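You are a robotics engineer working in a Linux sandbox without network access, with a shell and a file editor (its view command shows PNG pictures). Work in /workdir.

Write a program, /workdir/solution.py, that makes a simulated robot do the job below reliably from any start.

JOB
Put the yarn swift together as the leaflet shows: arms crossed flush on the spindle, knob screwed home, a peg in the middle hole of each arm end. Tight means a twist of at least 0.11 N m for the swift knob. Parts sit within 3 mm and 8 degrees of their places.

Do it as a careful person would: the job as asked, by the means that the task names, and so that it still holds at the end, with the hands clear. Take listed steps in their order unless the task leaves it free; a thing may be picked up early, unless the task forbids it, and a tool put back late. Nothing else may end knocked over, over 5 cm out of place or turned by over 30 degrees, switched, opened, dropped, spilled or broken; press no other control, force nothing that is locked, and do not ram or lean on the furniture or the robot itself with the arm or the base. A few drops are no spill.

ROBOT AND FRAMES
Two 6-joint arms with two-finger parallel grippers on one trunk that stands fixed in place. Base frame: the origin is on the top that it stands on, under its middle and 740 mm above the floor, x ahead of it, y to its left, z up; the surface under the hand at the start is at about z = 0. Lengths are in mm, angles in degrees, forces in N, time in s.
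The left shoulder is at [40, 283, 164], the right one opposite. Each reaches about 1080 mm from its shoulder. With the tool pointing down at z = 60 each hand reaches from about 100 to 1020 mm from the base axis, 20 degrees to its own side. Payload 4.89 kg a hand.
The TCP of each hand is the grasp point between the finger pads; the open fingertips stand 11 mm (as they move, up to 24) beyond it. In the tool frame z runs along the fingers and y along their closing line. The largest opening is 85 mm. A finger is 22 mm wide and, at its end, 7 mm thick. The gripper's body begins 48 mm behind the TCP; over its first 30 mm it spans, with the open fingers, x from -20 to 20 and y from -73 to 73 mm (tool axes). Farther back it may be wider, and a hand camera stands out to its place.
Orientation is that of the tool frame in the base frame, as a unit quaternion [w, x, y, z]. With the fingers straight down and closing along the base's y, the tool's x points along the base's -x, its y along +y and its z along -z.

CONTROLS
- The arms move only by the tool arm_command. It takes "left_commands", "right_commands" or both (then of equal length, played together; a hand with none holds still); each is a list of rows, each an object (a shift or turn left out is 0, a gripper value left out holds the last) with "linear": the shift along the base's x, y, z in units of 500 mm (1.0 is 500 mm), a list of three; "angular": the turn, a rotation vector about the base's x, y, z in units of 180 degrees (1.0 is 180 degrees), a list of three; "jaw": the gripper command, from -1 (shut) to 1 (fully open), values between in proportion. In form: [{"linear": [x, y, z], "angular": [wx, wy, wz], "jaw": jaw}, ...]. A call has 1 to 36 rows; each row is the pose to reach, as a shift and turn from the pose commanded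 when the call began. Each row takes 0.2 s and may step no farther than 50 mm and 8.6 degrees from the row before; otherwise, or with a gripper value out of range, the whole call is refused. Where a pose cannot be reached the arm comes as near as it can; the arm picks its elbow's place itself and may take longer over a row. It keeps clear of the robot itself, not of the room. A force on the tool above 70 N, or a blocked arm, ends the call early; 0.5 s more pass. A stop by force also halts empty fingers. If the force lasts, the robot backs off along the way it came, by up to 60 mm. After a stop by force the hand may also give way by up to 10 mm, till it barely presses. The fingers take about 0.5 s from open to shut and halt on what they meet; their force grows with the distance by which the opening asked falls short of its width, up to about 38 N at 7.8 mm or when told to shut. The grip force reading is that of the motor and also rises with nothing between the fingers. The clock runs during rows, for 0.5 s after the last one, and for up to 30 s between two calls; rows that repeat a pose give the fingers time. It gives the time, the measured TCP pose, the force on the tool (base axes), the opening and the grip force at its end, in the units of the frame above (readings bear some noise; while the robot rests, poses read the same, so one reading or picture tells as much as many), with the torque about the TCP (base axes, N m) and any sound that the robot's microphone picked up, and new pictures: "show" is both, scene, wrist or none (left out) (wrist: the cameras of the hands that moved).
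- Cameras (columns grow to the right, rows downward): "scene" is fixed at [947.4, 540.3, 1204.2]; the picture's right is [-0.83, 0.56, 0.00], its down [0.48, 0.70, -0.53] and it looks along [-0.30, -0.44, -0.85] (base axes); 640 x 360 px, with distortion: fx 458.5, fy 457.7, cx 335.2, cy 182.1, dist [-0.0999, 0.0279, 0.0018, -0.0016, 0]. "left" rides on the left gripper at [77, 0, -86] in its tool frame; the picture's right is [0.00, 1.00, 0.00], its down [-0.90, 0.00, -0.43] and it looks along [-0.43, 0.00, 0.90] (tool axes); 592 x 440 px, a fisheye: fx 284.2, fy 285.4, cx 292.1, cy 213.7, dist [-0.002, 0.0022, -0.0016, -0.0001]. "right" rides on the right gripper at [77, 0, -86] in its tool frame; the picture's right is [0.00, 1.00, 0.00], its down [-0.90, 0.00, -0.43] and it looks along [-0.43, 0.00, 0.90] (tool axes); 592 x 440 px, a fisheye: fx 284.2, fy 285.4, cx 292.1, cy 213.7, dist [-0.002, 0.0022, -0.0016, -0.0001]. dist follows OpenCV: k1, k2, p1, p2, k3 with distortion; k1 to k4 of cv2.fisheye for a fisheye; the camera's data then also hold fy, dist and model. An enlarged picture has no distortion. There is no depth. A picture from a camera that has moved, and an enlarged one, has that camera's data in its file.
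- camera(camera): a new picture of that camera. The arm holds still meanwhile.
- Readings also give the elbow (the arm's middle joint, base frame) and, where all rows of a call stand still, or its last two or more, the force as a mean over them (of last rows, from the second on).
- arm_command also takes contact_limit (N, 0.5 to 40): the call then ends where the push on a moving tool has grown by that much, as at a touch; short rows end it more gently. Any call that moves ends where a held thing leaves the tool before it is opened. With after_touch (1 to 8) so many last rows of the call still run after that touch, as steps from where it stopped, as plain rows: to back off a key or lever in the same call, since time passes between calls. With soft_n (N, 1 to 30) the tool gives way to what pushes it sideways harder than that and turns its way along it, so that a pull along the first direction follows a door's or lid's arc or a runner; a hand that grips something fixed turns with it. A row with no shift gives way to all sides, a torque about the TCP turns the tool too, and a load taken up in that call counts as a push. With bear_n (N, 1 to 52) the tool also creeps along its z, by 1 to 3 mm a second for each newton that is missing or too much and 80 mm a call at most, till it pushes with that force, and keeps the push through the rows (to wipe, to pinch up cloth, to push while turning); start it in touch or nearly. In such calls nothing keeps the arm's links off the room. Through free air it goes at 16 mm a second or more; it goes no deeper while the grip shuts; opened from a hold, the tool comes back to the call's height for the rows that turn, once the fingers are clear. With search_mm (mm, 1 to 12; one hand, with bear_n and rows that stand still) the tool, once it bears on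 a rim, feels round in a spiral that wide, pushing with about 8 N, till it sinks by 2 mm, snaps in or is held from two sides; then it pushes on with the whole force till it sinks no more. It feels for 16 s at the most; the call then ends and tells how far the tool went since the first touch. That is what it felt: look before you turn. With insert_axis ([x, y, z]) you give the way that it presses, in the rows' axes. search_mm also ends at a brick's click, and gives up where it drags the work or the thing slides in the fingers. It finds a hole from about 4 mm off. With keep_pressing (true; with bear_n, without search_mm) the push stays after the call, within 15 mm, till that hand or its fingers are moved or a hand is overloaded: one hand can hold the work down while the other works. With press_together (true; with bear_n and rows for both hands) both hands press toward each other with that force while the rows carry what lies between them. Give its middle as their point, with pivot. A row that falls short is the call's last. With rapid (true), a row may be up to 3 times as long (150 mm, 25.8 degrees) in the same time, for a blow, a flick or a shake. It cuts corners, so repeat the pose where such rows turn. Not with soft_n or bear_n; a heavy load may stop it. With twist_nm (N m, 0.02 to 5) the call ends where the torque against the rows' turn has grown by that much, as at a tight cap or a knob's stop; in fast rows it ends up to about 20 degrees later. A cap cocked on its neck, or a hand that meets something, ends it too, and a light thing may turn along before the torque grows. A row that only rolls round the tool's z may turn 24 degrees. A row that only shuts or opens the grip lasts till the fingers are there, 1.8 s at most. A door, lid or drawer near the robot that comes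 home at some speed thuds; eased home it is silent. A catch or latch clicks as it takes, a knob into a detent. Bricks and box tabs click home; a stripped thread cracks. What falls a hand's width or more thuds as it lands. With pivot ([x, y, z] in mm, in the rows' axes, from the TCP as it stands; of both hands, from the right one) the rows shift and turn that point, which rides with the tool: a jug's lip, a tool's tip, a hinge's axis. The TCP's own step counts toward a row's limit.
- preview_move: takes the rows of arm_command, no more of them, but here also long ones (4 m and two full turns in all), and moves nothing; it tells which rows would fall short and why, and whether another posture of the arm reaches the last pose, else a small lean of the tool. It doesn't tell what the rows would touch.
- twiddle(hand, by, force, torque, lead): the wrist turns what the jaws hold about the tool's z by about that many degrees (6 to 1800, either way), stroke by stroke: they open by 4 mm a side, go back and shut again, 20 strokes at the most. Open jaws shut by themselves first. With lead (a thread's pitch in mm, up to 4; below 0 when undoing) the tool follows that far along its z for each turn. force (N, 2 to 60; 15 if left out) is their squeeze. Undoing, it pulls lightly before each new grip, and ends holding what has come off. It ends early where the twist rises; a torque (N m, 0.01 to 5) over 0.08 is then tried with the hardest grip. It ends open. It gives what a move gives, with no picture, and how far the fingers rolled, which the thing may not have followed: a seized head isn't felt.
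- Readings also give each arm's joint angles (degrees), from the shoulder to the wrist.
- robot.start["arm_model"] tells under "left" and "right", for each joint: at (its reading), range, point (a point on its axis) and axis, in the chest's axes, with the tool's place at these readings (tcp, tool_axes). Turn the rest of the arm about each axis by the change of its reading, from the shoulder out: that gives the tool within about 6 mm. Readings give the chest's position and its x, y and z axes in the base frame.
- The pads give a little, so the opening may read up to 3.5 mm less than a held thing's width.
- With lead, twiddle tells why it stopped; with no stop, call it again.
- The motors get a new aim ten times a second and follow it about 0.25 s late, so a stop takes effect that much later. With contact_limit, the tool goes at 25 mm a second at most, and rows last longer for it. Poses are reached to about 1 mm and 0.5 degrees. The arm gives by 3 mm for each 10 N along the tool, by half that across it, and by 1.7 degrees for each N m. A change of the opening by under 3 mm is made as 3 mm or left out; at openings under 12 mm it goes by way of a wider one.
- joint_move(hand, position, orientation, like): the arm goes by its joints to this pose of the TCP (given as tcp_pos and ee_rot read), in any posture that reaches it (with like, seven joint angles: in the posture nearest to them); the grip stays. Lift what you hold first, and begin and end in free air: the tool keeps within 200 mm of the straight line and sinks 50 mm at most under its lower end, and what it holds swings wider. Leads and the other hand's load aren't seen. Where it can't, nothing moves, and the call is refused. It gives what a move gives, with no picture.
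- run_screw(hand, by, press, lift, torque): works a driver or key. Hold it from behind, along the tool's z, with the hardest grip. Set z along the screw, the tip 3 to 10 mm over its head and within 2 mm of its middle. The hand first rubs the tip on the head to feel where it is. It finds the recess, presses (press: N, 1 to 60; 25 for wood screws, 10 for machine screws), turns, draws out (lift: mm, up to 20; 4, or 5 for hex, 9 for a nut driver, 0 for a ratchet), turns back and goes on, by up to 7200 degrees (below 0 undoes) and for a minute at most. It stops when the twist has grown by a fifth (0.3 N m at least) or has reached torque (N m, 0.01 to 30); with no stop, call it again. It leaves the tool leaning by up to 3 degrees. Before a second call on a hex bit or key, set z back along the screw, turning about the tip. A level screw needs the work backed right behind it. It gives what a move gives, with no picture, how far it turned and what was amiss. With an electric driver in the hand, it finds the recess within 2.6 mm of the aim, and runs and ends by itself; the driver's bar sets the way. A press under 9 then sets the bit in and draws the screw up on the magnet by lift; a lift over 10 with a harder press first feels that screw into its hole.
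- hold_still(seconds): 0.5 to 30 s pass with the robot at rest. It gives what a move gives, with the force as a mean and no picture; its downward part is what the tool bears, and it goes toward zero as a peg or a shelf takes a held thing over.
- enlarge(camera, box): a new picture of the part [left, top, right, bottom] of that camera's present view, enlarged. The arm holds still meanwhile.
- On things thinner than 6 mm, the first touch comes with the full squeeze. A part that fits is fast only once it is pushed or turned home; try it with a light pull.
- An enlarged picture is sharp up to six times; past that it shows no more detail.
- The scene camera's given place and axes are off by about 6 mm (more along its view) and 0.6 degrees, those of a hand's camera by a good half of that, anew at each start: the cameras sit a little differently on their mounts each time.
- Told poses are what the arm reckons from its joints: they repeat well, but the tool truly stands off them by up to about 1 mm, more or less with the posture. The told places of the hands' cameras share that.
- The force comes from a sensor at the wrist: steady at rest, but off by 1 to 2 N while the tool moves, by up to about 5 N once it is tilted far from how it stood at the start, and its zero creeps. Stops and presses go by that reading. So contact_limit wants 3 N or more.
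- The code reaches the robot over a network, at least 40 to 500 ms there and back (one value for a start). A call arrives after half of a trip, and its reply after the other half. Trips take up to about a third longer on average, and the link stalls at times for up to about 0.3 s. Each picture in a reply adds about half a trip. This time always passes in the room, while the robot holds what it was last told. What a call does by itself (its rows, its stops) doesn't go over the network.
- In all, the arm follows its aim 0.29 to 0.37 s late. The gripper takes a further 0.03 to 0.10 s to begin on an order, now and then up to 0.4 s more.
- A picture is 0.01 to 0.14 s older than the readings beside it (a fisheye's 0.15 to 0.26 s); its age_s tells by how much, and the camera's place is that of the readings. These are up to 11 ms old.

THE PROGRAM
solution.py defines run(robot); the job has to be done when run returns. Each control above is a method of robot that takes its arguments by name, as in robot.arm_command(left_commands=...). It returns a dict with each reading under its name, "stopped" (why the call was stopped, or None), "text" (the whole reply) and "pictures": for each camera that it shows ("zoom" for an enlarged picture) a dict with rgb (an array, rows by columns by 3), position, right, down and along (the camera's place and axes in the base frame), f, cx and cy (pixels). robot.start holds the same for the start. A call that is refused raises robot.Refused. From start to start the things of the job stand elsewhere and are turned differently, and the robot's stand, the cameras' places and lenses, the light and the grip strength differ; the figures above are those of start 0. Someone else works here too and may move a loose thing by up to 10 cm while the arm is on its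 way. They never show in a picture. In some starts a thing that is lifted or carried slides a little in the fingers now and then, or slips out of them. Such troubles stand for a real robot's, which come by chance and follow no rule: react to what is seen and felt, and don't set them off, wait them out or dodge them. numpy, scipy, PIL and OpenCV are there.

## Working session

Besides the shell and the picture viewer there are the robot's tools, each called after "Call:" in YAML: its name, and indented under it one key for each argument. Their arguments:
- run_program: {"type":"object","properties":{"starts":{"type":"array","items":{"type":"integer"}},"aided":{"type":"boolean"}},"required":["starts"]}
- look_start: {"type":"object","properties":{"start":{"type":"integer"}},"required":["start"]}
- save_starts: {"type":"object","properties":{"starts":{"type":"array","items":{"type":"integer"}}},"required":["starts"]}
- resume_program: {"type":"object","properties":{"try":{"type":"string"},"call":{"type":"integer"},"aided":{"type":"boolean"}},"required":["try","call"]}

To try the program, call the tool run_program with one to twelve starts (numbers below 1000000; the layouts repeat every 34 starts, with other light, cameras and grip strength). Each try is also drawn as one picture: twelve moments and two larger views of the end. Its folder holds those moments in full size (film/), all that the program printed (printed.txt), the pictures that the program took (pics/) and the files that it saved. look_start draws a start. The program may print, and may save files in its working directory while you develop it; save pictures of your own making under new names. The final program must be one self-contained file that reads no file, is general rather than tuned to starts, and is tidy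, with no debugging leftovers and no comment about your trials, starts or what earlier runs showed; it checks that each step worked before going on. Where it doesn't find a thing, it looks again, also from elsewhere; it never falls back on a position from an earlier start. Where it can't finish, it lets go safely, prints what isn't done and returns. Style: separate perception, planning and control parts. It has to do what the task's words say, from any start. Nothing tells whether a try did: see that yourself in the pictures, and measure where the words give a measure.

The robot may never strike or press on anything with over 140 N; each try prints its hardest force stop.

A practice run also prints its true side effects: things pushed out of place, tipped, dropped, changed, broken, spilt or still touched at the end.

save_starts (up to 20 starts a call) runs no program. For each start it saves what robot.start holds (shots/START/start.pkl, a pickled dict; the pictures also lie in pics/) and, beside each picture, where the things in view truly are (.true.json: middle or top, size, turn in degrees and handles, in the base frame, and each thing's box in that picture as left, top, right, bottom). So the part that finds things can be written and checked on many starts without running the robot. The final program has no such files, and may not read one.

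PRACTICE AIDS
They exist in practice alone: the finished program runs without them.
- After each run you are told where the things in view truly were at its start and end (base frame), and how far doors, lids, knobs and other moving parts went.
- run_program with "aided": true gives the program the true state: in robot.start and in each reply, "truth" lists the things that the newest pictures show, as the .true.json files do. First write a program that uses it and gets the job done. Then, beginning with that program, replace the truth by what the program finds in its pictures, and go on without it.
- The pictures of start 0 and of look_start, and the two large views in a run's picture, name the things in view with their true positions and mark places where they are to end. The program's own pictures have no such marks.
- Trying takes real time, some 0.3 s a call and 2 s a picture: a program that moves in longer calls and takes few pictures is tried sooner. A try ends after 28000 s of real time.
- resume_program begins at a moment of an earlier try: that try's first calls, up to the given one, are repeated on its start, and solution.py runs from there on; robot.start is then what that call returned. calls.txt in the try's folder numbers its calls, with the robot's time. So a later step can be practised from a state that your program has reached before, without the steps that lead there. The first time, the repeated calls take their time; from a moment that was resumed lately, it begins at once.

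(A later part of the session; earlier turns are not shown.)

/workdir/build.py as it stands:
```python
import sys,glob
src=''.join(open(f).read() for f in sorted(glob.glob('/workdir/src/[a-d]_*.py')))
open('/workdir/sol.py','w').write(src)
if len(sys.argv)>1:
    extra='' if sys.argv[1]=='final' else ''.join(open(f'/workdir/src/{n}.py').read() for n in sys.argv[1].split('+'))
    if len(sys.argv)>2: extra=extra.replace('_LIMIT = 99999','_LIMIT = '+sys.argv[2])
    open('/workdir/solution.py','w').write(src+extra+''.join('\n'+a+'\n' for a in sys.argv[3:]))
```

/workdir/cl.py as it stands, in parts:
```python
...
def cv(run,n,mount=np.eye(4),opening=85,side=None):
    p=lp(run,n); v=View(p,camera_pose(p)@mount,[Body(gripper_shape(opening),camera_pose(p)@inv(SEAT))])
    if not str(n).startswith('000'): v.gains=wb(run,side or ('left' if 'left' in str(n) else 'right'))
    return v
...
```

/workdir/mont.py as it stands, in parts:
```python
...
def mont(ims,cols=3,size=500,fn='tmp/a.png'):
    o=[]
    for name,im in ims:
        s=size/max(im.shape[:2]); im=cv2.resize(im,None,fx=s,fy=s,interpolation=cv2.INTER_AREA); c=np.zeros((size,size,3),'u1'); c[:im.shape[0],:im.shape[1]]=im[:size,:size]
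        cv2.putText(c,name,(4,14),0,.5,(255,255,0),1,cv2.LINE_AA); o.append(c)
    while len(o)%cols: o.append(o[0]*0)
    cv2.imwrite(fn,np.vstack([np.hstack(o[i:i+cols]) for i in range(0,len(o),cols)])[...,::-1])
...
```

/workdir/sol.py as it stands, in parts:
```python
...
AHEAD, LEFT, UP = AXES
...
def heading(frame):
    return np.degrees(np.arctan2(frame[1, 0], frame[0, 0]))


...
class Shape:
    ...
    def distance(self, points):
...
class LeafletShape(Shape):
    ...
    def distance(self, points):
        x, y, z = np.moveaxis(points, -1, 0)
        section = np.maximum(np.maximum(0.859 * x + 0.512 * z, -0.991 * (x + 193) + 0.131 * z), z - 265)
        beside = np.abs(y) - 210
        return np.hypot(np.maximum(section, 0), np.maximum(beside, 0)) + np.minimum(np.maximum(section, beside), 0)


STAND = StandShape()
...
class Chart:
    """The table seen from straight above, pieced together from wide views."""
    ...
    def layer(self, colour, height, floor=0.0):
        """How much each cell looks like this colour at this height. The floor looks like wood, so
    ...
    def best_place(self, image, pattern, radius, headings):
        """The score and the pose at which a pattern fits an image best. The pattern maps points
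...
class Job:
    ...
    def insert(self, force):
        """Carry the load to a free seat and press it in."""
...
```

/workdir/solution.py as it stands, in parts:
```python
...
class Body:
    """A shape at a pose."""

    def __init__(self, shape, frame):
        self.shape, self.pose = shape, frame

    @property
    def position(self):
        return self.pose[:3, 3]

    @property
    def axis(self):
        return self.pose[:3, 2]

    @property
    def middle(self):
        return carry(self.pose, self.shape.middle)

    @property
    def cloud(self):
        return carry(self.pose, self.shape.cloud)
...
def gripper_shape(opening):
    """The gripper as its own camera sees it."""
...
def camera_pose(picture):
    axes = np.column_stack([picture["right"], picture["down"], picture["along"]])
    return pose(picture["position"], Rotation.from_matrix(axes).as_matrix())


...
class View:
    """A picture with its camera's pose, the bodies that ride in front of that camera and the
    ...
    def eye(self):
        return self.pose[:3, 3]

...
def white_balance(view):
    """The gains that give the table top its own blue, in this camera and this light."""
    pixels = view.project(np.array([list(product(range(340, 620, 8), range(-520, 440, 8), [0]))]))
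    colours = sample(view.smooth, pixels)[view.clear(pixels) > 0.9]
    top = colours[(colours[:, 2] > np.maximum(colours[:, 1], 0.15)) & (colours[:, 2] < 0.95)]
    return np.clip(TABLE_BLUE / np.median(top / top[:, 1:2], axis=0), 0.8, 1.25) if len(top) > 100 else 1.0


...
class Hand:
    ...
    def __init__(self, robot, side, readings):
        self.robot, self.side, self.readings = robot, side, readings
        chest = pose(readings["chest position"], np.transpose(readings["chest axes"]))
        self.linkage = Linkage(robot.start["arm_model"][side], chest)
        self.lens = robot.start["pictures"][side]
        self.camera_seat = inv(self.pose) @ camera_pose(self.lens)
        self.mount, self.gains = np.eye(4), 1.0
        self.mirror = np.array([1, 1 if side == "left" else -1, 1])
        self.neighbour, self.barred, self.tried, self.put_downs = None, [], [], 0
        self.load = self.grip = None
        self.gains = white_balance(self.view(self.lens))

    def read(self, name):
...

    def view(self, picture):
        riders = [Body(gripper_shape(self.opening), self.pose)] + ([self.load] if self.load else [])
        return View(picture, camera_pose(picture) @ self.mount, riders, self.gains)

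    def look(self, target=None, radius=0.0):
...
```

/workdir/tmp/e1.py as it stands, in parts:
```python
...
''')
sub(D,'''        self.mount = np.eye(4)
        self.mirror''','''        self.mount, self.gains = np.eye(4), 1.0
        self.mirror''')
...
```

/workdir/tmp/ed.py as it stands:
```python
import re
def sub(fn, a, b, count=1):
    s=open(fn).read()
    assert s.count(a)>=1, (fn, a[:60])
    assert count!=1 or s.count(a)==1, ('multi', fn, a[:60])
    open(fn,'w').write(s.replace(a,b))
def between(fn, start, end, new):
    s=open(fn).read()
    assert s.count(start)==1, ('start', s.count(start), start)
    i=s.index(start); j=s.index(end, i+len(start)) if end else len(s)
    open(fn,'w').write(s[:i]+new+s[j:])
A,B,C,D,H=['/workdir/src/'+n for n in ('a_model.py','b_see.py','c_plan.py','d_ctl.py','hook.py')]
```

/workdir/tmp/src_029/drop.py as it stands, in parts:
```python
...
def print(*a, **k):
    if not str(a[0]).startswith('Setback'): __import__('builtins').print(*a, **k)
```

```bash
cd /workdir && sed -n 331,900p src/d_ctl.py
```

```text
        self.travel(backed(grasp.tool, HOVER), grasp.opening)
        self.track(part, 10)
        tool = part.pose @ hold
        hand.move(backed(tool, HOVER - 12))
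        if hand.move(backed(tool, 3), stride=5, contact_limit=7):
            raise Setback(f"the fingers met something on their way to the {part.shape.name}")
        self.track(part, 6)
        hand.move(pose(carry(part.pose, hold[:3, 3]), tool[:3, :3]))
        hand.take(part, grasp.width)
        if self.leaflet:
            self.leaflet.pose = nudged(self.leaflet, hand)

    def drag(self, part, hand, tool, way):
        """Draw a part into the open in short strokes, with the shut fingers on top of it."""
        offset = tool[:3, 3] - part.middle
        self.employ(hand)
        hand.set_jaws(0)
        self.travel(backed(tool, HOVER))
        for _ in range(4):
            self.track(part, 10)
            tool = pose(part.middle + offset, tool[:3, :3])
            hand.move(shifted(tool, 4 * UP), stride=5, contact_limit=5)
            hand.bear(4.0, 4.0)
            hand.send(line(hand.pose, shifted(hand.pose, way * STROKE), 2.0), bear_n=4.0, insert_axis=list(-UP))
            hand.move(shifted(hand.pose, 16 * UP), stride=3)
            part.pose = shifted(part.pose, way * STROKE * 0.75)
        hand.move(backed(hand.pose, HOVER), opening=45)

    def turn_cross(self, angles):
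        """Turn the arms on the spindle by the first of these angles that there is room for."""
        arms, around = self.placed[:2], self.loose + [self.leaflet] * bool(self.leaflet)
        angles = [angle for angle in angles if arms and sweeps_clear(self.stand, arms, angle, around)]
        if not angles:
            raise Setback("the arms cannot be turned")
        grasp = plan_grasp(arms[-1], self.hand_choice(), [], self.things(but=arms[-1]))
        if grasp is None:
            raise Setback("there is no room to take hold of the arms")
        self.pick(arms[-1], grasp)
        self.hand.load = None
        try:
            clockwise, anticlockwise = self.hand.linkage.roll_room(self.hand.joints)
            self.hand.turn_about(self.stand.position, np.clip(angles[0], 7 - clockwise, anticlockwise - 7), 4.0,
                                 contact_limit=8)
        finally:
            self.hand.let_go()
        self.hand.move(backed(self.hand.pose, HOVER), stride=10)
        self.survey(self.hand, LOOKOUTS[0])

    def make_room(self, part, attempt):
        """Get a hemmed-in or unseen part into the open: draw it out, or turn the arms away from over it."""
        drag = part and plan_drag(part, self.hand_choice(), self.things(but=part))
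        if drag and (attempt % 4 < 3 or not self.placed):
            self.drag(part, *drag)
        else:
            self.turn_cross((35, -35, 20, -20))

    def lift(self):
        hand = self.hand
        way = hand.load.axis if hand.load.axis[2] > 0.8 else -hand.pose[:3, 2]
        if hand.move(shifted(hand.pose, 22 * way), stride=5, contact_limit=14):
            raise Setback(f"the {hand.load.shape.name} is caught")

    def watch_load(self, views):
        """Note how the load sits in the fingers now."""
        hand, part = self.hand, self.hand.load
        if not fit_load(part, hand.pose, views, self.things()):
            part.pose = hand.pose @ hand.grip
            raise Setback(f"the {part.shape.name} is not seen in the fingers")
        hand.grip = inv(hand.pose) @ part.pose

    def look_at_load(self):
        """Views of the load and of what lies under it; an arm's slope shows best in a wide one."""
        hand, part = self.hand, self.hand.load
        target = part.position if part.shape is KNOB else sight_point(part, hand.pose, 45)
        views = [hand.look(target, {KNOB: 48, PEG: 62}.get(part.shape, 70))]
        if part.shape in ARMS:
            views.append(hand.look())
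        self.watch_load(views)
        return views

    def put_down(self):
        """Set the load down on a free patch, turned so that it comes to lie better."""
        hand = self.hand
        hand.put_downs += 1
        tool = plan_rest(hand, self.hand_choice(hand.load.shape), self.chart, self.things())
        self.travel(shifted(tool, 16 * UP))
        if not hand.move(shifted(tool, 3 * UP), stride=3, contact_limit=6):
            free = hand.force
            hand.press(3.0, 2.5, free)
        hand.let_go()
        hand.move(backed(hand.pose, 45), stride=6)

    def align(self, seat, twist):
        """Bring the load to just above its seat, by views that show both."""
        hand, part = self.hand, self.hand.load
        for allowed in (np.inf, np.inf, 4.0, 3.0, 2.5):
            if not self.refit_swift(self.look_at_load(), [seat.base] if part.shape is PEG else None, 8):
                raise Setback("the swift is no longer where it was")
            aim = shifted(seat.pose @ spin(twist), UP * (seat.entry + 4.5))
            error = difference(aim, part.pose)
            if norm(error[:2]) < 0.7 and abs(error[2]) < 2.5 and norm(error[3:]) < 0.7:
                return
            if norm(error[:2]) > allowed:
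                raise Setback(f"the {part.shape.name} does not come to stand over its seat")
            if norm(error[:2]) > 4:
                hand.move(shifted(aim @ inv(hand.grip), UP * max(0, -error[2])))
            hand.move(aim @ inv(hand.grip), stride=8)

    def drive(self, seat, force):
        """Press the load into its seat, feeling round where it catches; true if it went all the way."""
        hand = self.hand
        for search in (None, 2.0, 3.0):
            hand.bear(force, 0 if search else seat.miss(hand.load)[1] + 6 * (hand.load.shape is PEG), search)
            if seat.miss(hand.load)[1] < 1.6:
                return True
        return False

    def insert(self, force):
        """Carry the load to a free seat and press it in."""
        hand, shape = self.hand, self.hand.load.shape
        for attempt in range(3):
            self.look_at_load()
            seat = plan_mount(hand, free_seats(shape, self.stand, self.placed), self.things())
            self.travel(shifted(seat.pose, UP * (seat.entry + (28 if shape is DARK_ARM else 18))) @ inv(hand.grip))
            if self.refit_swift([hand.look()], window=14):
                break
            self.survey(hand, LOOKOUTS[attempt % 2])
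        for twist in (0, 0, 1, -1):
            self.align(seat, twist)
            free = hand.force
            if self.drive(seat, force):
                return seat, free
            rise = seat.entry + 5 - seat.miss(hand.load)[1]
            if hand.move(shifted(hand.pose, UP * rise), stride=4, contact_limit=25):
                break
        raise Setback(f"the {shape.name} does not go in")

    def regrip_knob(self, knob, angle, opening):
        """Let go of the knob on the spindle, turn the wrist back and take hold again."""
        hand = self.hand
        hand.let_go()
        hand.turn_about(knob.position, angle, 7.5)
        self.track(knob, 4)
        hand.move(tool_at(knob.middle, hand.pose[:3, 1], -UP, 5.5, KNOB.width))
        free = hand.force, hand.twist
        hand.take(knob, KNOB.width, opening)
        return free

    def run_down(self, free):
        """Run the knob down with a light grip, which slips before the thread is harmed. Gives the
        force and the twist that the hand reads when it is free."""
        hand, knob = self.hand, self.hand.load
        light, slack, halts = KNOB.width - 2.5, hand.twist, 0
        hand.set_jaws(light)
        for _ in range(14):
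            hand.press(1.5, 2.5, free)
            room = hand.linkage.roll_room(hand.joints)[0] - 7
            halted = hand.turn_about(knob.position, -room, 7.5, THREAD_PITCH, twist_nm=RUN_DOWN_TORQUE)
            halted = halted or hand.twist - slack > RUN_DOWN_TORQUE
            onward, back = hand.linkage.roll_room(hand.joints)
            free, slack = self.regrip_knob(knob, shortfall(onward, 100) if halted else back - 7, light)
            if halted and knob.position[2] < KNOB_HOME + 1.5:
                return free, slack
            halts = halts + 1 if halted else 0
            if halts == 3:
                hand.set_jaws(0)
                hand.turn_about(knob.position, hand.linkage.roll_room(hand.joints)[1] - 7, 5.0, THREAD_PITCH)
                raise Setback("the knob binds before it is home")
        raise Setback("the knob does not run down the thread")

    def tighten(self, free, slack):
        """Turn the knob on in small steps with the full grip, till the twist is high enough."""
        hand, knob = self.hand, self.hand.load
        hand.set_jaws(0)
        hand.press(3.0, 7.0, free)
        readings, steady = [0.0, 0.0], [0.0]
        while readings[-1] < STOP_TORQUE and steady[-1] < TIGHT_TORQUE and len(steady) < 45:
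            hand.turn_about(knob.position, -1.6, 2.0)
            readings.append(hand.twist - slack)
            steady.append(np.median(readings[-3:]))
            if len(steady) > 10 and steady[-10] > LEAST_TORQUE:
                break
        hand.ease_off(free)
        if readings[-1] < STOP_TORQUE and max(steady) < LEAST_TORQUE:
            raise Setback("the knob is not tight")

    def seat_under(self, part):
        """The seat that a part has already entered, if any."""
        for _, seat in free_seats(part.shape, self.stand, self.placed):
            aside, above, tilt = seat.miss(part)
            if aside < 4.5 and above < max(seat.entry - 2, 1.5) and tilt < 28:
                angle = heading(inv(seat.pose) @ part.pose)
                if part.shape not in ARMS:
                    return seat._replace(offset=seat.offset @ spin(angle))
                if abs(angle) < (8 if part.shape is PALE_ARM else 90):
                    return seat
        return None

    def accept(self, part, seat, views):
        """Check in the views that a part sits home; if so it counts as placed from now on."""
        if not self.refit_swift(views, [seat.base] if part.shape is PEG else None):
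            return False
        home = shifted(seat.pose, UP * (KNOB_HOME - KNOB_START) * (part.shape is KNOB))
        seated = believable_in(views, part, self.things(but=part), (0.2, 0.2, 4, 2, 2, 5), 5, prior=home)
        gap = difference(part.pose, home)
        high, tilt = (1.1, 4) if part.shape is PEG else (1.5, 2)
        if not (seated and norm(gap[:2]) < 1.5 and -1.6 < gap[2] < high and angle_between(part.axis, UP) < tilt):
            return False
        part.pose = motion(gap * [1, 1, 0, 0, 0, 1], home[:3, 3]) @ home
        self.loose = [body for body in self.loose if body is not part]
        self.placed.append(part)
        for hand in self.hands:
            hand.tried, hand.put_downs = [], 0
        return True

    def mount(self, shape, attempt):
        """One try at the next part; true if it ends up in its place."""
        if self.hand.load:
            raise Setback("the hand is not free")
        part, views = self.find(shape, attempt)
        self.handled, self.vain_searches = part, 0 if part else self.vain_searches + 1
        if part is None:
            print(f"No {shape.name} is in sight.")
            return self.make_room(None, attempt)
        seat = self.seat_under(part)
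        if seat and shape is not KNOB and self.accept(part, seat, views):
            return True
        grasp = plan_grasp(part, self.hand_choice(), free_seats(shape, self.stand, self.placed), self.things(but=part))
        if grasp is None:
            return self.make_room(part, attempt)
        self.pick(part, grasp)
        hand, force = self.hand, {KNOB: 4.0, PEG: min(10.0 + attempt, 15.0)}.get(shape, 7.0)
        if seat:
            free = hand.force
            if shape is not KNOB:
                hand.move(shifted(seat.pose, UP * seat.miss(part)[1]) @ inv(hand.grip), stride=2)
                self.drive(seat, force)
        else:
            self.lift()
            if not grasp.direct:
                self.look_at_load()
                self.put_down()
                return False
            seat, free = self.insert(force)
        if shape is KNOB:
            self.tighten(*self.run_down(free))
        hand.ease_off(free)
        hand.let_go()
        hand.move(backed(hand.pose, 25 if shape is PEG else 45), stride=10)
        view = hand.look(carry(part.pose, UP * 45 * (shape is PEG)), {KNOB: 50, PEG: 62}.get(shape, 120))
        if not (self.accept(part, seat, [view]) or self.accept(part, seat, self.inspect(part) or [view])):
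            raise Setback(f"the {shape.name} does not sit home")
        return True

    def free_hand(self, put_down):
        """Get rid of the load without a fall, in the given way, and draw the hand back."""
        hand = self.hand
        if hand.load and not self.seat_under(hand.load):
            put_down()
        if hand.load or hand.opening < 12:
            hand.let_go()
        if hand.pose[2, 3] < 170:
            hand.move(backed(hand.pose, 45), stride=8)

    def lower_load(self):
        hand = self.hand
        hand.move(shifted(hand.pose, -UP * hand.load.cloud[:, 2].min()), stride=5, contact_limit=5)

    def straighten_leaflet(self):
        """The shoulders pass close by the leaflet; push it back if they have shifted it much."""
        for _ in range(2):
            if not self.leaflet or leaflet_drift(self.leaflet, self.leaflet_home)[0] < LEAFLET_PLAY:
                return
            around = self.things(but=self.leaflet)
            hand, first, last = plan_push(self.leaflet, self.leaflet_home, self.hand_choice(), around)
            self.employ(hand)
            hand.set_jaws(0)
            self.travel(backed(first, HOVER))
            if not hand.move(first, stride=5, contact_limit=6):
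                hand.move(last, stride=4, contact_limit=15)
                hand.move(first, stride=8)
            hand.move(backed(hand.pose, HOVER), opening=45)
            self.survey(hand, LOOKOUTS[0])

    def review(self):
        """Look the table over. A peg that is not seen in its hole has to be seen to again."""
        self.survey(self.hand, LOOKOUTS[0])
        self.placed = [part for part in self.placed if part.shape is not PEG or all(self.chart.head_sightings(part))]
        self.straighten_leaflet()
        askew = wrapped(heading(self.placed[0].pose) - heading(self.stand.pose), 90)
        if len(self.placed) == len(ORDER) and abs(askew) > CROSS_PLAY:
            self.turn_cross((-askew, 90 * np.sign(askew) - askew))

    # ---- the job -------------------------------------------------------------------

    def attempt(self, step, *arguments):
        """Run a step and give its result; after a setback, get the hand free and give None."""
        remedies = [partial(self.free_hand, way) for way in [self.put_down] * 3 + [self.lower_load]]
        for action in [partial(step, *arguments)] + remedies:
            try:
                return action()
            except (Setback, self.robot.Refused) as trouble:
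                print(f"Setback: {trouble}")
        return None

    def assemble(self):
        """Mount the missing parts in their order, till all are in place or one will not go."""
        for _ in range(2 * len(ORDER)):
            if len(self.placed) == len(ORDER):
                return
            shape = ORDER[len(self.placed)]
            attempts = (attempt for attempt in range(TRIES) if self.vain_searches < SEARCHES)
            if not any(self.attempt(self.mount, shape, attempt) for attempt in attempts):
                return
            if shape is KNOB or len(self.placed) == len(ORDER):
                self.attempt(self.review)

    def perform(self):
        """Assemble the swift with the hands whose cameras can be relied on."""
        self.hands = [hand for hand in self.hands if self.attempt(self.calibrate, hand)]
        if self.hands:
            self.assemble()
        self.attempt(self.travel, self.hand.post(PARK))


def run(robot):
    job = Job(robot)
    job.perform()
    missing = [shape.name for shape in ORDER[len(job.placed):]]
    print("Not done: " + ", ".join(missing) if missing else "The swift is put together.")
```

```bash
cd /workdir/tmp && cat > e_fin.py <<'EOF'
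from ed import *
sub(D, """        self.mount, self.gains = np.eye(4), 1.0
""", """        self.mount = np.eye(4)
""")
sub(D, """        self.gains = white_balance(self.view(self.lens))
""", """        self.gains = white_balance(View(self.lens, camera_pose(self.lens), self.riders))
""")
sub(D, """    def view(self, picture):
        riders = [Body(gripper_shape(self.opening), self.pose)] + ([self.load] if self.load else [])
        return View(picture, camera_pose(picture) @ self.mount, riders, self.gains)
""", """    @property
    def riders(self):
        return [Body(gripper_shape(self.opening), self.pose)] + ([self.load] if self.load else [])

    def view(self, picture):
        return View(picture, camera_pose(picture) @ self.mount, self.riders, self.gains)
""")
EOF
python3 e_fin.py && cd .. && python3 build.py final && python3 lint.py && python3 -c "import solution; print('ok')" && grep -n -i -E "truth|hook|trace|pickle|open\(|debug|imwrite|save" solution.py; md5sum solution.py; cp solution.py tmp/solution_040.py
```

```text
unused def run
unused local edges eye
2180 lines; over 120: 0
ok
c404eef776f583afd14c1dc90f17dd30  solution.py
```

Call:
run_program:
  starts: [3000,3001,3002,3003,3004,3005,3006,3007,3008,3009,3010,3011]

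```text
start 3000: the program ran to its end; ended at 775 s after 361 calls; force stops 0; side effects: none; picture: runs/040_start3000/film.png
truly, at the start (base frame, mm): swift stand middle [509.0, 29.0, 31.0], turned -113.0 degrees; pale arm middle [504.0, -206.0, 27.0], turned -178.0 degrees; dark arm middle [507.0, -276.0, 27.0], turned -178.0 degrees; swift peg middle [435.0, 322.0, 55.0], turned 78.0 degrees; swift peg middle [452.0, 400.0, 55.0], turned 78.0 degrees; swift peg middle [509.0, 306.0, 55.0], turned 78.0 degrees; swift peg middle [525.0, 385.0, 55.0], turned 78.0 degrees; swift knob middle [623.0, 310.0, 30.0], turned -153.0 degrees; swift peg board middle [517.0, 346.0, 9.0], turned 78.0 degrees; swift arm board middle [505.0, -241.0, 9.0], turned 92.0 degrees; swift leaflet middle [189.0, -26.0, 133.0], turned 86.0 degrees
truly, at the end (base frame, mm): swift stand middle [508.0, 30.0, 31.0], turned -114.0 degrees; pale arm middle [508.0, 30.0, 41.0], turned -113.0 degrees; dark arm middle [508.0, 30.0, 41.0], turned 156.0 degrees; swift peg middle [631.0, -25.0, 87.0], turned 144.0 degrees; swift peg middle [562.0, 152.0, 87.0], turned 44.0 degrees; swift peg middle [455.0, -93.0, 87.0], turned 55.0 degrees; swift peg middle [386.0, 84.0, 87.0], turned 125.0 degrees; swift knob middle [508.0, 30.0, 63.0], turned -77.0 degrees
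The swift is put together.

start 3001: the program ran to its end; ended at 779 s after 360 calls; force stops 0; side effects: none; picture: runs/040_start3001/film.png
truly, at the start (base frame, mm): swift stand middle [521.0, -69.0, 31.0], turned 9.0 degrees; pale arm middle [454.0, -389.0, 27.0], turned 176.0 degrees; dark arm middle [447.0, -477.0, 27.0], turned -177.0 degrees; swift peg middle [384.0, 141.0, 55.0], turned 104.0 degrees; swift peg middle [365.0, 219.0, 55.0], turned 104.0 degrees; swift peg middle [457.0, 159.0, 55.0], turned 104.0 degrees; swift peg middle [438.0, 237.0, 55.0], turned 104.0 degrees; swift knob middle [524.0, 165.0, 30.0], turned -73.0 degrees; swift leaflet middle [173.0, -110.0, 133.0], turned 90.0 degrees; swift peg board middle [447.0, 198.0, 9.0], turned 104.0 degrees; swift arm board middle [452.0, -424.0, 9.0], turned 86.0 degrees
truly, at the end (base frame, mm): swift stand middle [523.0, -69.0, 31.0], turned 9.0 degrees; pale arm middle [523.0, -69.0, 41.0], turned -171.0 degrees; dark arm middle [523.0, -69.0, 41.0], turned 99.0 degrees; swift peg middle [655.0, -49.0, 87.0], turned 41.0 degrees; swift peg middle [503.0, 63.0, 87.0], turned 122.0 degrees; swift peg middle [543.0, -202.0, 87.0], turned 121.0 degrees; swift peg middle [391.0, -88.0, 87.0], turned 22.0 degrees; swift knob middle [523.0, -69.0, 63.0], turned 35.0 degrees
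The swift is put together.

start 3002: the program ran to its end; ended at 993 s after 481 calls; force stops 0; side effects: none; picture: runs/040_start3002/film.png
truly, at the start (base frame, mm): swift stand middle [466.0, -79.0, 31.0], turned -163.0 degrees; pale arm middle [514.0, -397.0, 27.0], turned -179.0 degrees; dark arm middle [515.0, -467.0, 27.0], turned -179.0 degrees; swift peg middle [432.0, 156.0, 55.0], turned 85.0 degrees; swift peg middle [438.0, 236.0, 55.0], turned 85.0 degrees; swift peg middle [506.0, 150.0, 55.0], turned 85.0 degrees; swift peg middle [513.0, 230.0, 55.0], turned 85.0 degrees; swift knob middle [586.0, 253.0, 30.0], turned 97.0 degrees; swift peg board middle [510.0, 190.0, 9.0], turned 85.0 degrees; swift arm board middle [515.0, -432.0, 9.0], turned 91.0 degrees; swift leaflet middle [182.0, -16.0, 133.0], turned 84.0 degrees
truly, at the end (base frame, mm): swift stand middle [465.0, -77.0, 31.0], turned -164.0 degrees; pale arm middle [465.0, -78.0, 41.0], turned -166.0 degrees; dark arm middle [465.0, -78.0, 41.0], turned 103.0 degrees; swift peg middle [335.0, -111.0, 87.0], turned 29.0 degrees; swift peg middle [435.0, 52.0, 87.0], turned -9.0 degrees; swift peg middle [495.0, -209.0, 87.0], turned 107.0 degrees; swift peg middle [594.0, -45.0, 87.0], turned 10.0 degrees; swift knob middle [465.0, -77.0, 63.0], turned -115.0 degrees
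Setback: the peg slipped out of the fingers
Setback: the peg is no longer where it was
Setback: the peg is no longer where it was
Setback: the peg is no longer where it was
The swift is put together.

start 3003: the program ran to its end; ended at 795 s after 331 calls; force stops 0; side effects: none; picture: runs/040_start3003/film.png
truly, at the start (base frame, mm): swift stand middle [511.0, -57.0, 31.0], turned 156.0 degrees; pale arm middle [516.0, -306.0, 27.0], turned 173.0 degrees; dark arm middle [507.0, -375.0, 27.0], turned 173.0 degrees; swift peg middle [435.0, 209.0, 55.0], turned 96.0 degrees; swift peg middle [427.0, 288.0, 55.0], turned 96.0 degrees; swift peg middle [510.0, 217.0, 55.0], turned 96.0 degrees; swift peg middle [501.0, 296.0, 55.0], turned 96.0 degrees; swift knob middle [566.0, 296.0, 30.0], turned -99.0 degrees; swift peg board middle [506.0, 257.0, 9.0], turned 96.0 degrees; swift arm board middle [512.0, -340.0, 9.0], turned 83.0 degrees
truly, at the end (base frame, mm): swift stand middle [512.0, -58.0, 31.0], turned 156.0 degrees; pale arm middle [512.0, -59.0, 41.0], turned 155.0 degrees; dark arm middle [512.0, -58.0, 41.0], turned -115.0 degrees; swift peg middle [634.0, -115.0, 87.0], turned 2.0 degrees; swift peg middle [569.0, 62.0, 87.0], turned 71.0 degrees; swift peg middle [455.0, -179.0, 87.0], turned 91.0 degrees; swift peg middle [390.0, -3.0, 87.0], turned 162.0 degrees; swift knob middle [512.0, -58.0, 63.0], turned 16.0 degrees
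The swift is put together.

start 3004: the program ran to its end; ended at 812 s after 379 calls; force stops 0; side effects: none; picture: runs/040_start3004/film.png
truly, at the start (base frame, mm): swift stand middle [495.0, -12.0, 31.0], turned -164.0 degrees; pale arm middle [498.0, -276.0, 27.0], turned 177.0 degrees; dark arm middle [495.0, -346.0, 27.0], turned 177.0 degrees; swift peg middle [431.0, 208.0, 55.0], turned 95.0 degrees; swift peg middle [425.0, 288.0, 55.0], turned 95.0 degrees; swift peg middle [506.0, 214.0, 55.0], turned 95.0 degrees; swift peg middle [500.0, 294.0, 55.0], turned 95.0 degrees; swift knob middle [581.0, 239.0, 30.0], turned 72.0 degrees; swift peg board middle [503.0, 254.0, 9.0], turned 95.0 degrees; swift arm board middle [496.0, -311.0, 9.0], turned 87.0 degrees
truly, at the end (base frame, mm): swift stand middle [490.0, -7.0, 31.0], turned -166.0 degrees; pale arm middle [490.0, -7.0, 41.0], turned -166.0 degrees; dark arm middle [490.0, -7.0, 41.0], turned 104.0 degrees; swift peg middle [619.0, 25.0, 87.0], turned 39.0 degrees; swift peg middle [457.0, 122.0, 87.0], turned 109.0 degrees; swift peg middle [523.0, -137.0, 87.0], turned 119.0 degrees; swift peg middle [360.0, -39.0, 87.0], turned 20.0 degrees; swift knob middle [490.0, -7.0, 63.0], turned 145.0 degrees
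Setback: the dark arm slipped out of the fingers
Setback: the knob is no longer where it was
The swift is put together.

start 3005: the program ran to its end; ended at 859 s after 337 calls; force stops 0; side effects: none; picture: runs/040_start3005/film.png
truly, at the start (base frame, mm): swift stand middle [499.0, -95.0, 31.0], turned -120.0 degrees; pale arm middle [502.0, -323.0, 27.0], turned -12.0 degrees; dark arm middle [511.0, -404.0, 27.0], turned 170.0 degrees; swift peg middle [445.0, 211.0, 55.0], turned 102.0 degrees; swift peg middle [428.0, 290.0, 55.0], turned 102.0 degrees; swift peg middle [518.0, 227.0, 55.0], turned 102.0 degrees; swift peg middle [502.0, 305.0, 55.0], turned 102.0 degrees; swift knob middle [610.0, 326.0, 30.0], turned 14.0 degrees; swift peg board middle [510.0, 266.0, 9.0], turned 102.0 degrees; swift arm board middle [516.0, -369.0, 9.0], turned 80.0 degrees; swift leaflet middle [185.0, 13.0, 133.0], turned 95.0 degrees
truly, at the end (base frame, mm): swift stand middle [573.0, -106.0, 31.0], turned -112.0 degrees; pale arm middle [573.0, -106.0, 41.0], turned -45.0 degrees; dark arm middle [511.0, -404.0, 27.0], turned 170.0 degrees; swift peg middle [445.0, 211.0, 55.0], turned 102.0 degrees; swift peg middle [428.0, 290.0, 55.0], turned 102.0 degrees; swift peg middle [518.0, 227.0, 55.0], turned 102.0 degrees; swift peg middle [502.0, 305.0, 55.0], turned 102.0 degrees; swift knob middle [610.0, 326.0, 30.0], turned 14.0 degrees
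the stand is not in sight
the stand is not in sight
the stand is not in sight
the stand is not in sight
Setback: the right camera could not be set by the stand
Setback: the arms cannot be turned
Setback: neither hand can look there
Setback: neither hand can look there
Setback: neither hand can look there
Setback: neither hand can look there
Setback: neither hand can look there
Setback: neither hand can look there
Setback: neither hand can look there
Setback: neither hand can look there
Setback: neither hand can look there
Not done: dark arm, knob, peg, peg, peg, peg

start 3006: the program ran to its end; ended at 829 s after 347 calls; force stops 0; side effects: none; picture: runs/040_start3006/film.png
truly, at the start (base frame, mm): swift stand middle [529.0, -97.0, 31.0], turned 127.0 degrees; pale arm middle [498.0, -328.0, 27.0], turned -174.0 degrees; dark arm middle [505.0, -398.0, 27.0], turned -174.0 degrees; swift peg middle [422.0, 195.0, 55.0], turned 92.0 degrees; swift peg middle [420.0, 275.0, 55.0], turned 92.0 degrees; swift peg middle [497.0, 198.0, 55.0], turned 92.0 degrees; swift peg middle [495.0, 278.0, 55.0], turned 92.0 degrees; swift knob middle [616.0, 209.0, 30.0], turned 81.0 degrees; swift peg board middle [496.0, 238.0, 9.0], turned 92.0 degrees; swift arm board middle [501.0, -363.0, 9.0], turned 96.0 degrees; swift leaflet middle [225.0, 81.0, 133.0], turned 87.0 degrees
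truly, at the end (base frame, mm): swift stand middle [530.0, -98.0, 31.0], turned 127.0 degrees; pale arm middle [530.0, -98.0, 41.0], turned -144.0 degrees; dark arm middle [530.0, -98.0, 41.0], turned 126.0 degrees; swift peg middle [638.0, -19.0, 87.0], turned 57.0 degrees; swift peg middle [608.0, -206.0, 87.0], turned 67.0 degrees; swift peg middle [422.0, -176.0, 87.0], turned 50.0 degrees; swift peg middle [452.0, 10.0, 87.0], turned 128.0 degrees; swift knob middle [530.0, -98.0, 63.0], turned -108.0 degrees
The swift is put together.

start 3007: the program ran to its end; ended at 1083 s after 511 calls; force stops 0; side effects: none; picture: runs/040_start3007/film.png
truly, at the start (base frame, mm): swift stand middle [506.0, -23.0, 31.0], turned -131.0 degrees; pale arm middle [494.0, -273.0, 27.0], turned -175.0 degrees; dark arm middle [500.0, -343.0, 27.0], turned -175.0 degrees; swift peg middle [433.0, 221.0, 55.0], turned 101.0 degrees; swift peg middle [419.0, 299.0, 55.0], turned 101.0 degrees; swift peg middle [507.0, 234.0, 55.0], turned 101.0 degrees; swift peg middle [492.0, 313.0, 55.0], turned 101.0 degrees; swift knob middle [660.0, 375.0, 12.0], turned -82.0 degrees; swift peg board middle [500.0, 274.0, 9.0], turned 101.0 degrees; swift arm board middle [497.0, -308.0, 9.0], turned 95.0 degrees; swift leaflet middle [187.0, -15.0, 133.0], turned 86.0 degrees
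truly, at the end (base frame, mm): swift stand middle [475.0, 58.0, 31.0], turned -130.0 degrees; pale arm middle [475.0, 59.0, 41.0], turned -130.0 degrees; dark arm middle [475.0, 58.0, 41.0], turned 140.0 degrees; swift peg middle [577.0, -29.0, 87.0], turned 161.0 degrees; swift peg middle [562.0, 161.0, 87.0], turned 60.0 degrees; swift peg middle [388.0, -43.0, 87.0], turned 60.0 degrees; swift peg middle [373.0, 145.0, 87.0], turned 150.0 degrees; swift knob middle [475.0, 58.0, 63.0], turned -175.0 degrees
Setback: the knob is not tight
The swift is put together.

start 3008: the program ran to its end; ended at 818 s after 348 calls; force stops 0; side effects: none; picture: runs/040_start3008/film.png
truly, at the start (base frame, mm): swift stand middle [506.0, -34.0, 31.0], turned 154.0 degrees; pale arm middle [508.0, -325.0, 27.0], turned 174.0 degrees; dark arm middle [501.0, -395.0, 27.0], turned 174.0 degrees; swift peg middle [453.0, 213.0, 55.0], turned 90.0 degrees; swift peg middle [454.0, 293.0, 55.0], turned 90.0 degrees; swift peg middle [528.0, 212.0, 55.0], turned 90.0 degrees; swift peg middle [529.0, 292.0, 55.0], turned 90.0 degrees; swift knob middle [610.0, 331.0, 30.0], turned 145.0 degrees; swift peg board middle [529.0, 252.0, 9.0], turned 90.0 degrees; swift arm board middle [504.0, -360.0, 9.0], turned 84.0 degrees; swift leaflet middle [205.0, 34.0, 133.0], turned 93.0 degrees
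truly, at the end (base frame, mm): swift stand middle [506.0, -33.0, 31.0], turned 154.0 degrees; pale arm middle [505.0, -33.0, 41.0], turned 153.0 degrees; dark arm middle [505.0, -33.0, 41.0], turned -117.0 degrees; swift peg middle [565.0, 86.0, 87.0], turned 83.0 degrees; swift peg middle [625.0, -94.0, 87.0], turned 103.0 degrees; swift peg middle [445.0, -153.0, 87.0], turned 83.0 degrees; swift peg middle [386.0, 27.0, 87.0], turned 154.0 degrees; swift knob middle [506.0, -33.0, 63.0], turned -82.0 degrees
The swift is put together.

start 3009: the program ran to its end; ended at 700 s after 341 calls; force stops 0; side effects: none; picture: runs/040_start3009/film.png
truly, at the start (base frame, mm): swift stand middle [489.0, -88.0, 31.0], turned 50.0 degrees; pale arm middle [520.0, -345.0, 27.0], turned 170.0 degrees; dark arm middle [507.0, -414.0, 27.0], turned 170.0 degrees; swift peg middle [418.0, 216.0, 55.0], turned 83.0 degrees; swift peg middle [428.0, 295.0, 55.0], turned 83.0 degrees; swift peg middle [492.0, 207.0, 55.0], turned 83.0 degrees; swift peg middle [502.0, 286.0, 55.0], turned 83.0 degrees; swift knob middle [571.0, 167.0, 30.0], turned 78.0 degrees; swift peg board middle [497.0, 247.0, 9.0], turned 83.0 degrees; swift arm board middle [513.0, -380.0, 9.0], turned 80.0 degrees
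truly, at the end (base frame, mm): swift stand middle [489.0, -82.0, 31.0], turned 48.0 degrees; pale arm middle [489.0, -82.0, 41.0], turned 138.0 degrees; dark arm middle [489.0, -82.0, 41.0], turned -132.0 degrees; swift peg middle [579.0, 16.0, 87.0], turned 61.0 degrees; swift peg middle [587.0, -172.0, 87.0], turned 57.0 degrees; swift peg middle [399.0, -181.0, 87.0], turned 50.0 degrees; swift peg middle [390.0, 8.0, 87.0], turned 131.0 degrees; swift knob middle [489.0, -82.0, 63.0], turned 177.0 degrees
The swift is put together.

start 3010: the program ran to its end; ended at 730 s after 348 calls; force stops 0; side effects: none; picture: runs/040_start3010/film.png
truly, at the start (base frame, mm): swift stand middle [543.0, -112.0, 31.0], turned -158.0 degrees; pale arm middle [482.0, -324.0, 27.0], turned 6.0 degrees; dark arm middle [492.0, -419.0, 27.0], turned -173.0 degrees; swift peg middle [414.0, 214.0, 55.0], turned 94.0 degrees; swift peg middle [408.0, 293.0, 55.0], turned 94.0 degrees; swift peg middle [489.0, 219.0, 55.0], turned 94.0 degrees; swift peg middle [483.0, 299.0, 55.0], turned 94.0 degrees; swift knob middle [538.0, 228.0, 30.0], turned 112.0 degrees; swift peg board middle [486.0, 259.0, 9.0], turned 94.0 degrees; swift arm board middle [488.0, -384.0, 9.0], turned 97.0 degrees
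truly, at the end (base frame, mm): swift stand middle [544.0, -112.0, 31.0], turned -159.0 degrees; pale arm middle [544.0, -112.0, 41.0], turned 21.0 degrees; dark arm middle [544.0, -112.0, 41.0], turned 111.0 degrees; swift peg middle [496.0, 13.0, 87.0], turned 126.0 degrees; swift peg middle [669.0, -63.0, 87.0], turned 146.0 degrees; swift peg middle [420.0, -160.0, 87.0], turned 45.0 degrees; swift peg middle [593.0, -237.0, 87.0], turned 73.0 degrees; swift knob middle [544.0, -112.0, 63.0], turned 108.0 degrees
The swift is put together.

start 3011: the program ran to its end; ended at 733 s after 348 calls; force stops 0; side effects: none; picture: runs/040_start3011/film.png
truly, at the start (base frame, mm): swift stand middle [481.0, -63.0, 31.0], turned 60.0 degrees; pale arm middle [513.0, -348.0, 27.0], turned 175.0 degrees; dark arm middle [507.0, -418.0, 27.0], turned 175.0 degrees; swift peg middle [449.0, 214.0, 55.0], turned 101.0 degrees; swift peg middle [434.0, 292.0, 55.0], turned 101.0 degrees; swift peg middle [522.0, 228.0, 55.0], turned 101.0 degrees; swift peg middle [507.0, 307.0, 55.0], turned 101.0 degrees; swift knob middle [590.0, 227.0, 30.0], turned -157.0 degrees; swift arm board middle [510.0, -383.0, 9.0], turned 85.0 degrees; swift peg board middle [515.0, 267.0, 9.0], turned 101.0 degrees
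truly, at the end (base frame, mm): swift stand middle [476.0, -62.0, 31.0], turned 59.0 degrees; pale arm middle [476.0, -62.0, 41.0], turned 149.0 degrees; dark arm middle [476.0, -62.0, 41.0], turned -121.0 degrees; swift peg middle [407.0, -176.0, 87.0], turned 80.0 degrees; swift peg middle [545.0, 53.0, 87.0], turned 70.0 degrees; swift peg middle [362.0, 7.0, 87.0], turned 160.0 degrees; swift peg middle [590.0, -131.0, 87.0], turned 20.0 degrees; swift knob middle [476.0, -62.0, 63.0], turned -38.0 degrees
The swift is put together.
```

View /workdir/runs/040_start3005/film.png

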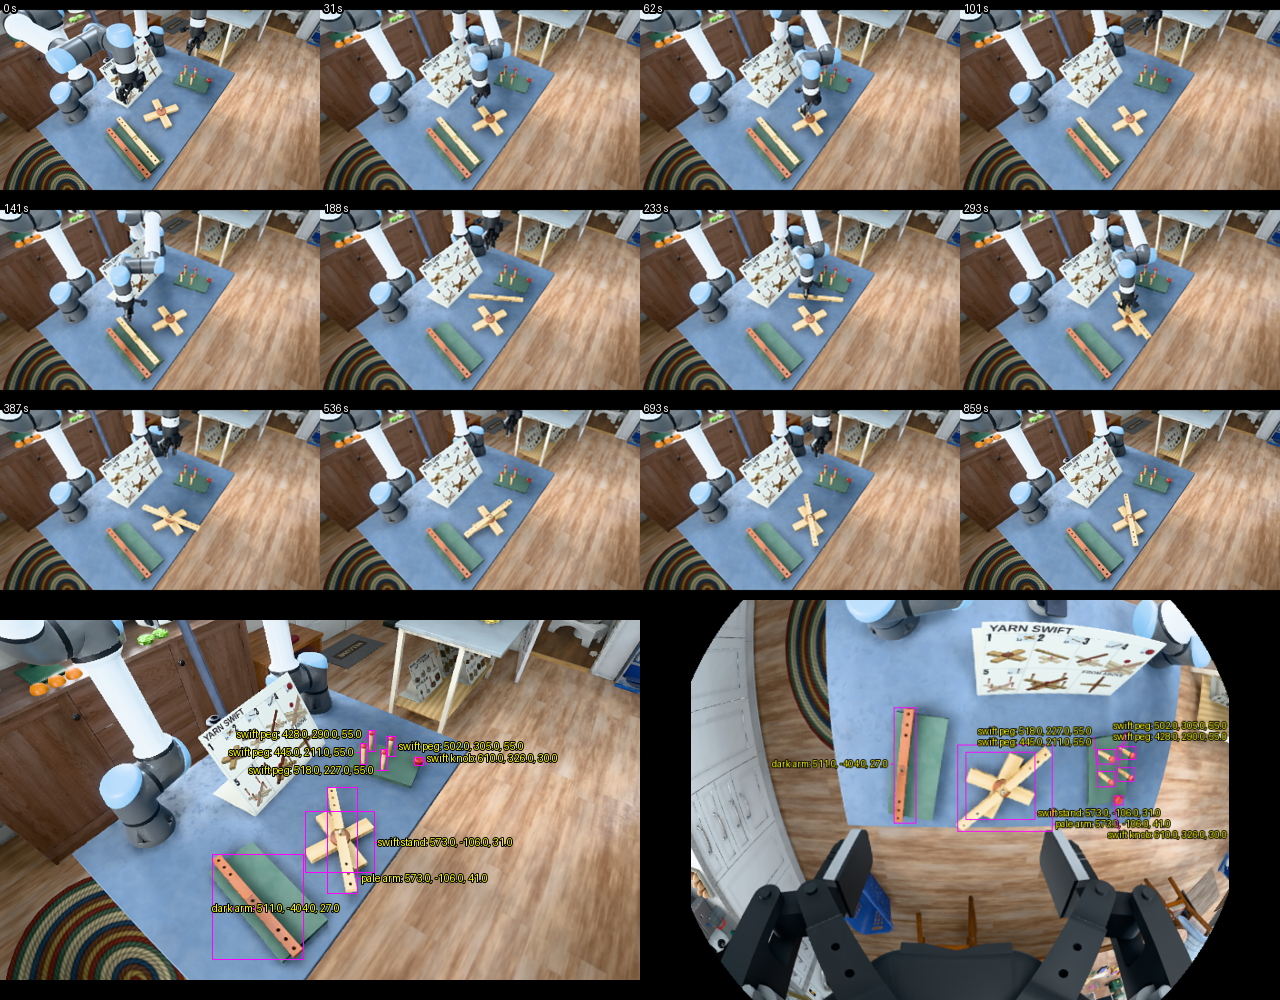

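```bash
cd /workdir && ls runs/040_start3005 runs/040_start3005/pics | head -60; cat cl.py; cat mont.py | head -40; cat tmp/m1.py; head -30 runs/040_start3005/calls.txt | cut -c1-200
```

```text
runs/040_start3005:
calls.txt
film
film.png
pics
printed.txt
solution.py

runs/040_start3005/pics:
000_left.json
000_left.png
000_right.json
000_right.png
000_scene.json
000_scene.png
004_left.json
004_left.png
006_left.json
006_left.png
009_zoom.json
009_zoom.png
011_zoom.json
011_zoom.png
015_zoom.json
015_zoom.png
018_zoom.json
018_zoom.png
020_left.json
020_left.png
023_left.json
023_left.png
026_zoom.json
026_zoom.png
028_zoom.json
028_zoom.png
032_zoom.json
032_zoom.png
035_zoom.json
035_zoom.png
039_right.json
039_right.png
042_right.json
042_right.png
044_right.json
044_right.png
047_right.json
047_right.png
049_right.json
049_right.png
052_right.json
052_right.png
054_right.json
054_right.png
057_right.json
057_right.png
061_left.json
061_left.png
063_left.json
063_left.png
066_zoom.json
"""offline views from a clean run's pics"""
from dv import *
import glob
def lp(run,n):
    f=glob.glob(f'runs/{run}/pics/{n:03d}_*.png' if isinstance(n,int) else f'runs/{run}/pics/{n}.png')[0]
    p=json.load(open(f[:-4]+'.json')); p['rgb']=cv2.imread(f)[...,::-1].copy(); return p
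SEAT=pose((77,0,-86),Rotation.from_matrix(np.column_stack([[0,1,0],[-.903,0,-.43],[-.43,0,.903]])).as_matrix())
def cv(run,n,mount=np.eye(4),opening=85,side=None):
    p=lp(run,n); v=View(p,camera_pose(p)@mount,[Body(gripper_shape(opening),camera_pose(p)@inv(SEAT))])
    if not str(n).startswith('000'): v.gains=wb(run,side or ('left' if 'left' in str(n) else 'right'))
    return v
@lru_cache(None)
def wb(run,side): return white_balance(cv(run,'000_'+side))
def calib(run,wide,zooms):
    ch=Chart([cv(run,n) for n in wide]); st=Body(STAND,ch.stand()); fit([st],ch.views,(),(12,12,.5,.15,.15,5),12)
    m,s=mount_correction([cv(run,n) for n in zooms],st); print('mount',difference(m,np.eye(4)),s); return m
import pickle,sys,numpy as np,cv2
def mont(ims,cols=3,size=500,fn='tmp/a.png'):
    o=[]
    for name,im in ims:
        s=size/max(im.shape[:2]); im=cv2.resize(im,None,fx=s,fy=s,interpolation=cv2.INTER_AREA); c=np.zeros((size,size,3),'u1'); c[:im.shape[0],:im.shape[1]]=im[:size,:size]
        cv2.putText(c,name,(4,14),0,.5,(255,255,0),1,cv2.LINE_AA); o.append(c)
    while len(o)%cols: o.append(o[0]*0)
    cv2.imwrite(fn,np.vstack([np.hstack(o[i:i+cols]) for i in range(0,len(o),cols)])[...,::-1])
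if __name__=='__main__':
    L={l[0]:l for l in pickle.load(open(sys.argv[1]+'/log.pkl','rb'))}
    mont([(n,L[n][3]['rgb']) for n in sys.argv[2:]])
import sys,cv2
sys.path.insert(0,'/workdir')
from mont import mont
fs=sys.argv[1:]
mont([(f.split('/')[-3][-4:]+' '+f.split('/')[-1],cv2.imread(f)[...,::-1]) for f in fs],2,592)
1 3.6 s arm_command
2 5.9 s arm_command
3 6.0 s camera
4 8.7 s arm_command
5 8.8 s camera
6 15.0 s arm_command
7 15.2 s enlarge
8 19.3 s arm_command
9 19.4 s enlarge
10 25.0 s arm_command
11 26.8 s arm_command
12 26.9 s enlarge
13 31.1 s arm_command
14 31.4 s enlarge
15 35.6 s arm_command
16 35.8 s camera
17 38.7 s arm_command
18 38.8 s camera
19 46.0 s arm_command
20 46.2 s enlarge
21 50.3 s arm_command
22 50.5 s enlarge
23 56.0 s arm_command
24 57.8 s arm_command
25 58.0 s enlarge
26 62.1 s arm_command
27 62.3 s enlarge
28 68.6 s arm_command
29 71.8 s arm_command
30 72.0 s camera
```

```bash
cd /workdir && cat > tmp/f1.py <<'EOF'
import sys; sys.path.insert(0,'/workdir')
from cl import *
from mont import mont
run='040_start3005'
ims=[]
for pair in (('039_right','042_right'),('044_right','047_right'),('020_left','023_left')):
    vs=[cv(run,n) for n in pair]
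    print(vs[0].gains)
    ch=Chart(vs)
    def cross(points):
        d=STAND.distance(points+11*UP); return d<-3,(d>8)&(d<26)
    L=ch.layer('wood',22)
    s,f=ch.best_place(L,cross,140,range(0,90,3)); print(pair,s,f[:3,3],heading(f))
    ims+= [(pair[0],vs[0].picture['rgb']),('warm',(vs[0].warm*255).astype('u1')),('layer',(np.dstack([L,L,ch.inland>0])*255).astype('u1'))]
mont(ims,3,500)
EOF
python3 tmp/f1.py
```

```text
[1.06 1.   0.94]
('039_right', '042_right') 0.4197527087155824 [ 436. -392.    0.] 81.0
[1.06 1.   0.94]
('044_right', '047_right') 0.4410192324250217 [ 436. -392.    0.] 81.0
[1.06 1.   0.93]
('020_left', '023_left') 0.9947027082542761 [ 576. -104.    0.] 69.0
```

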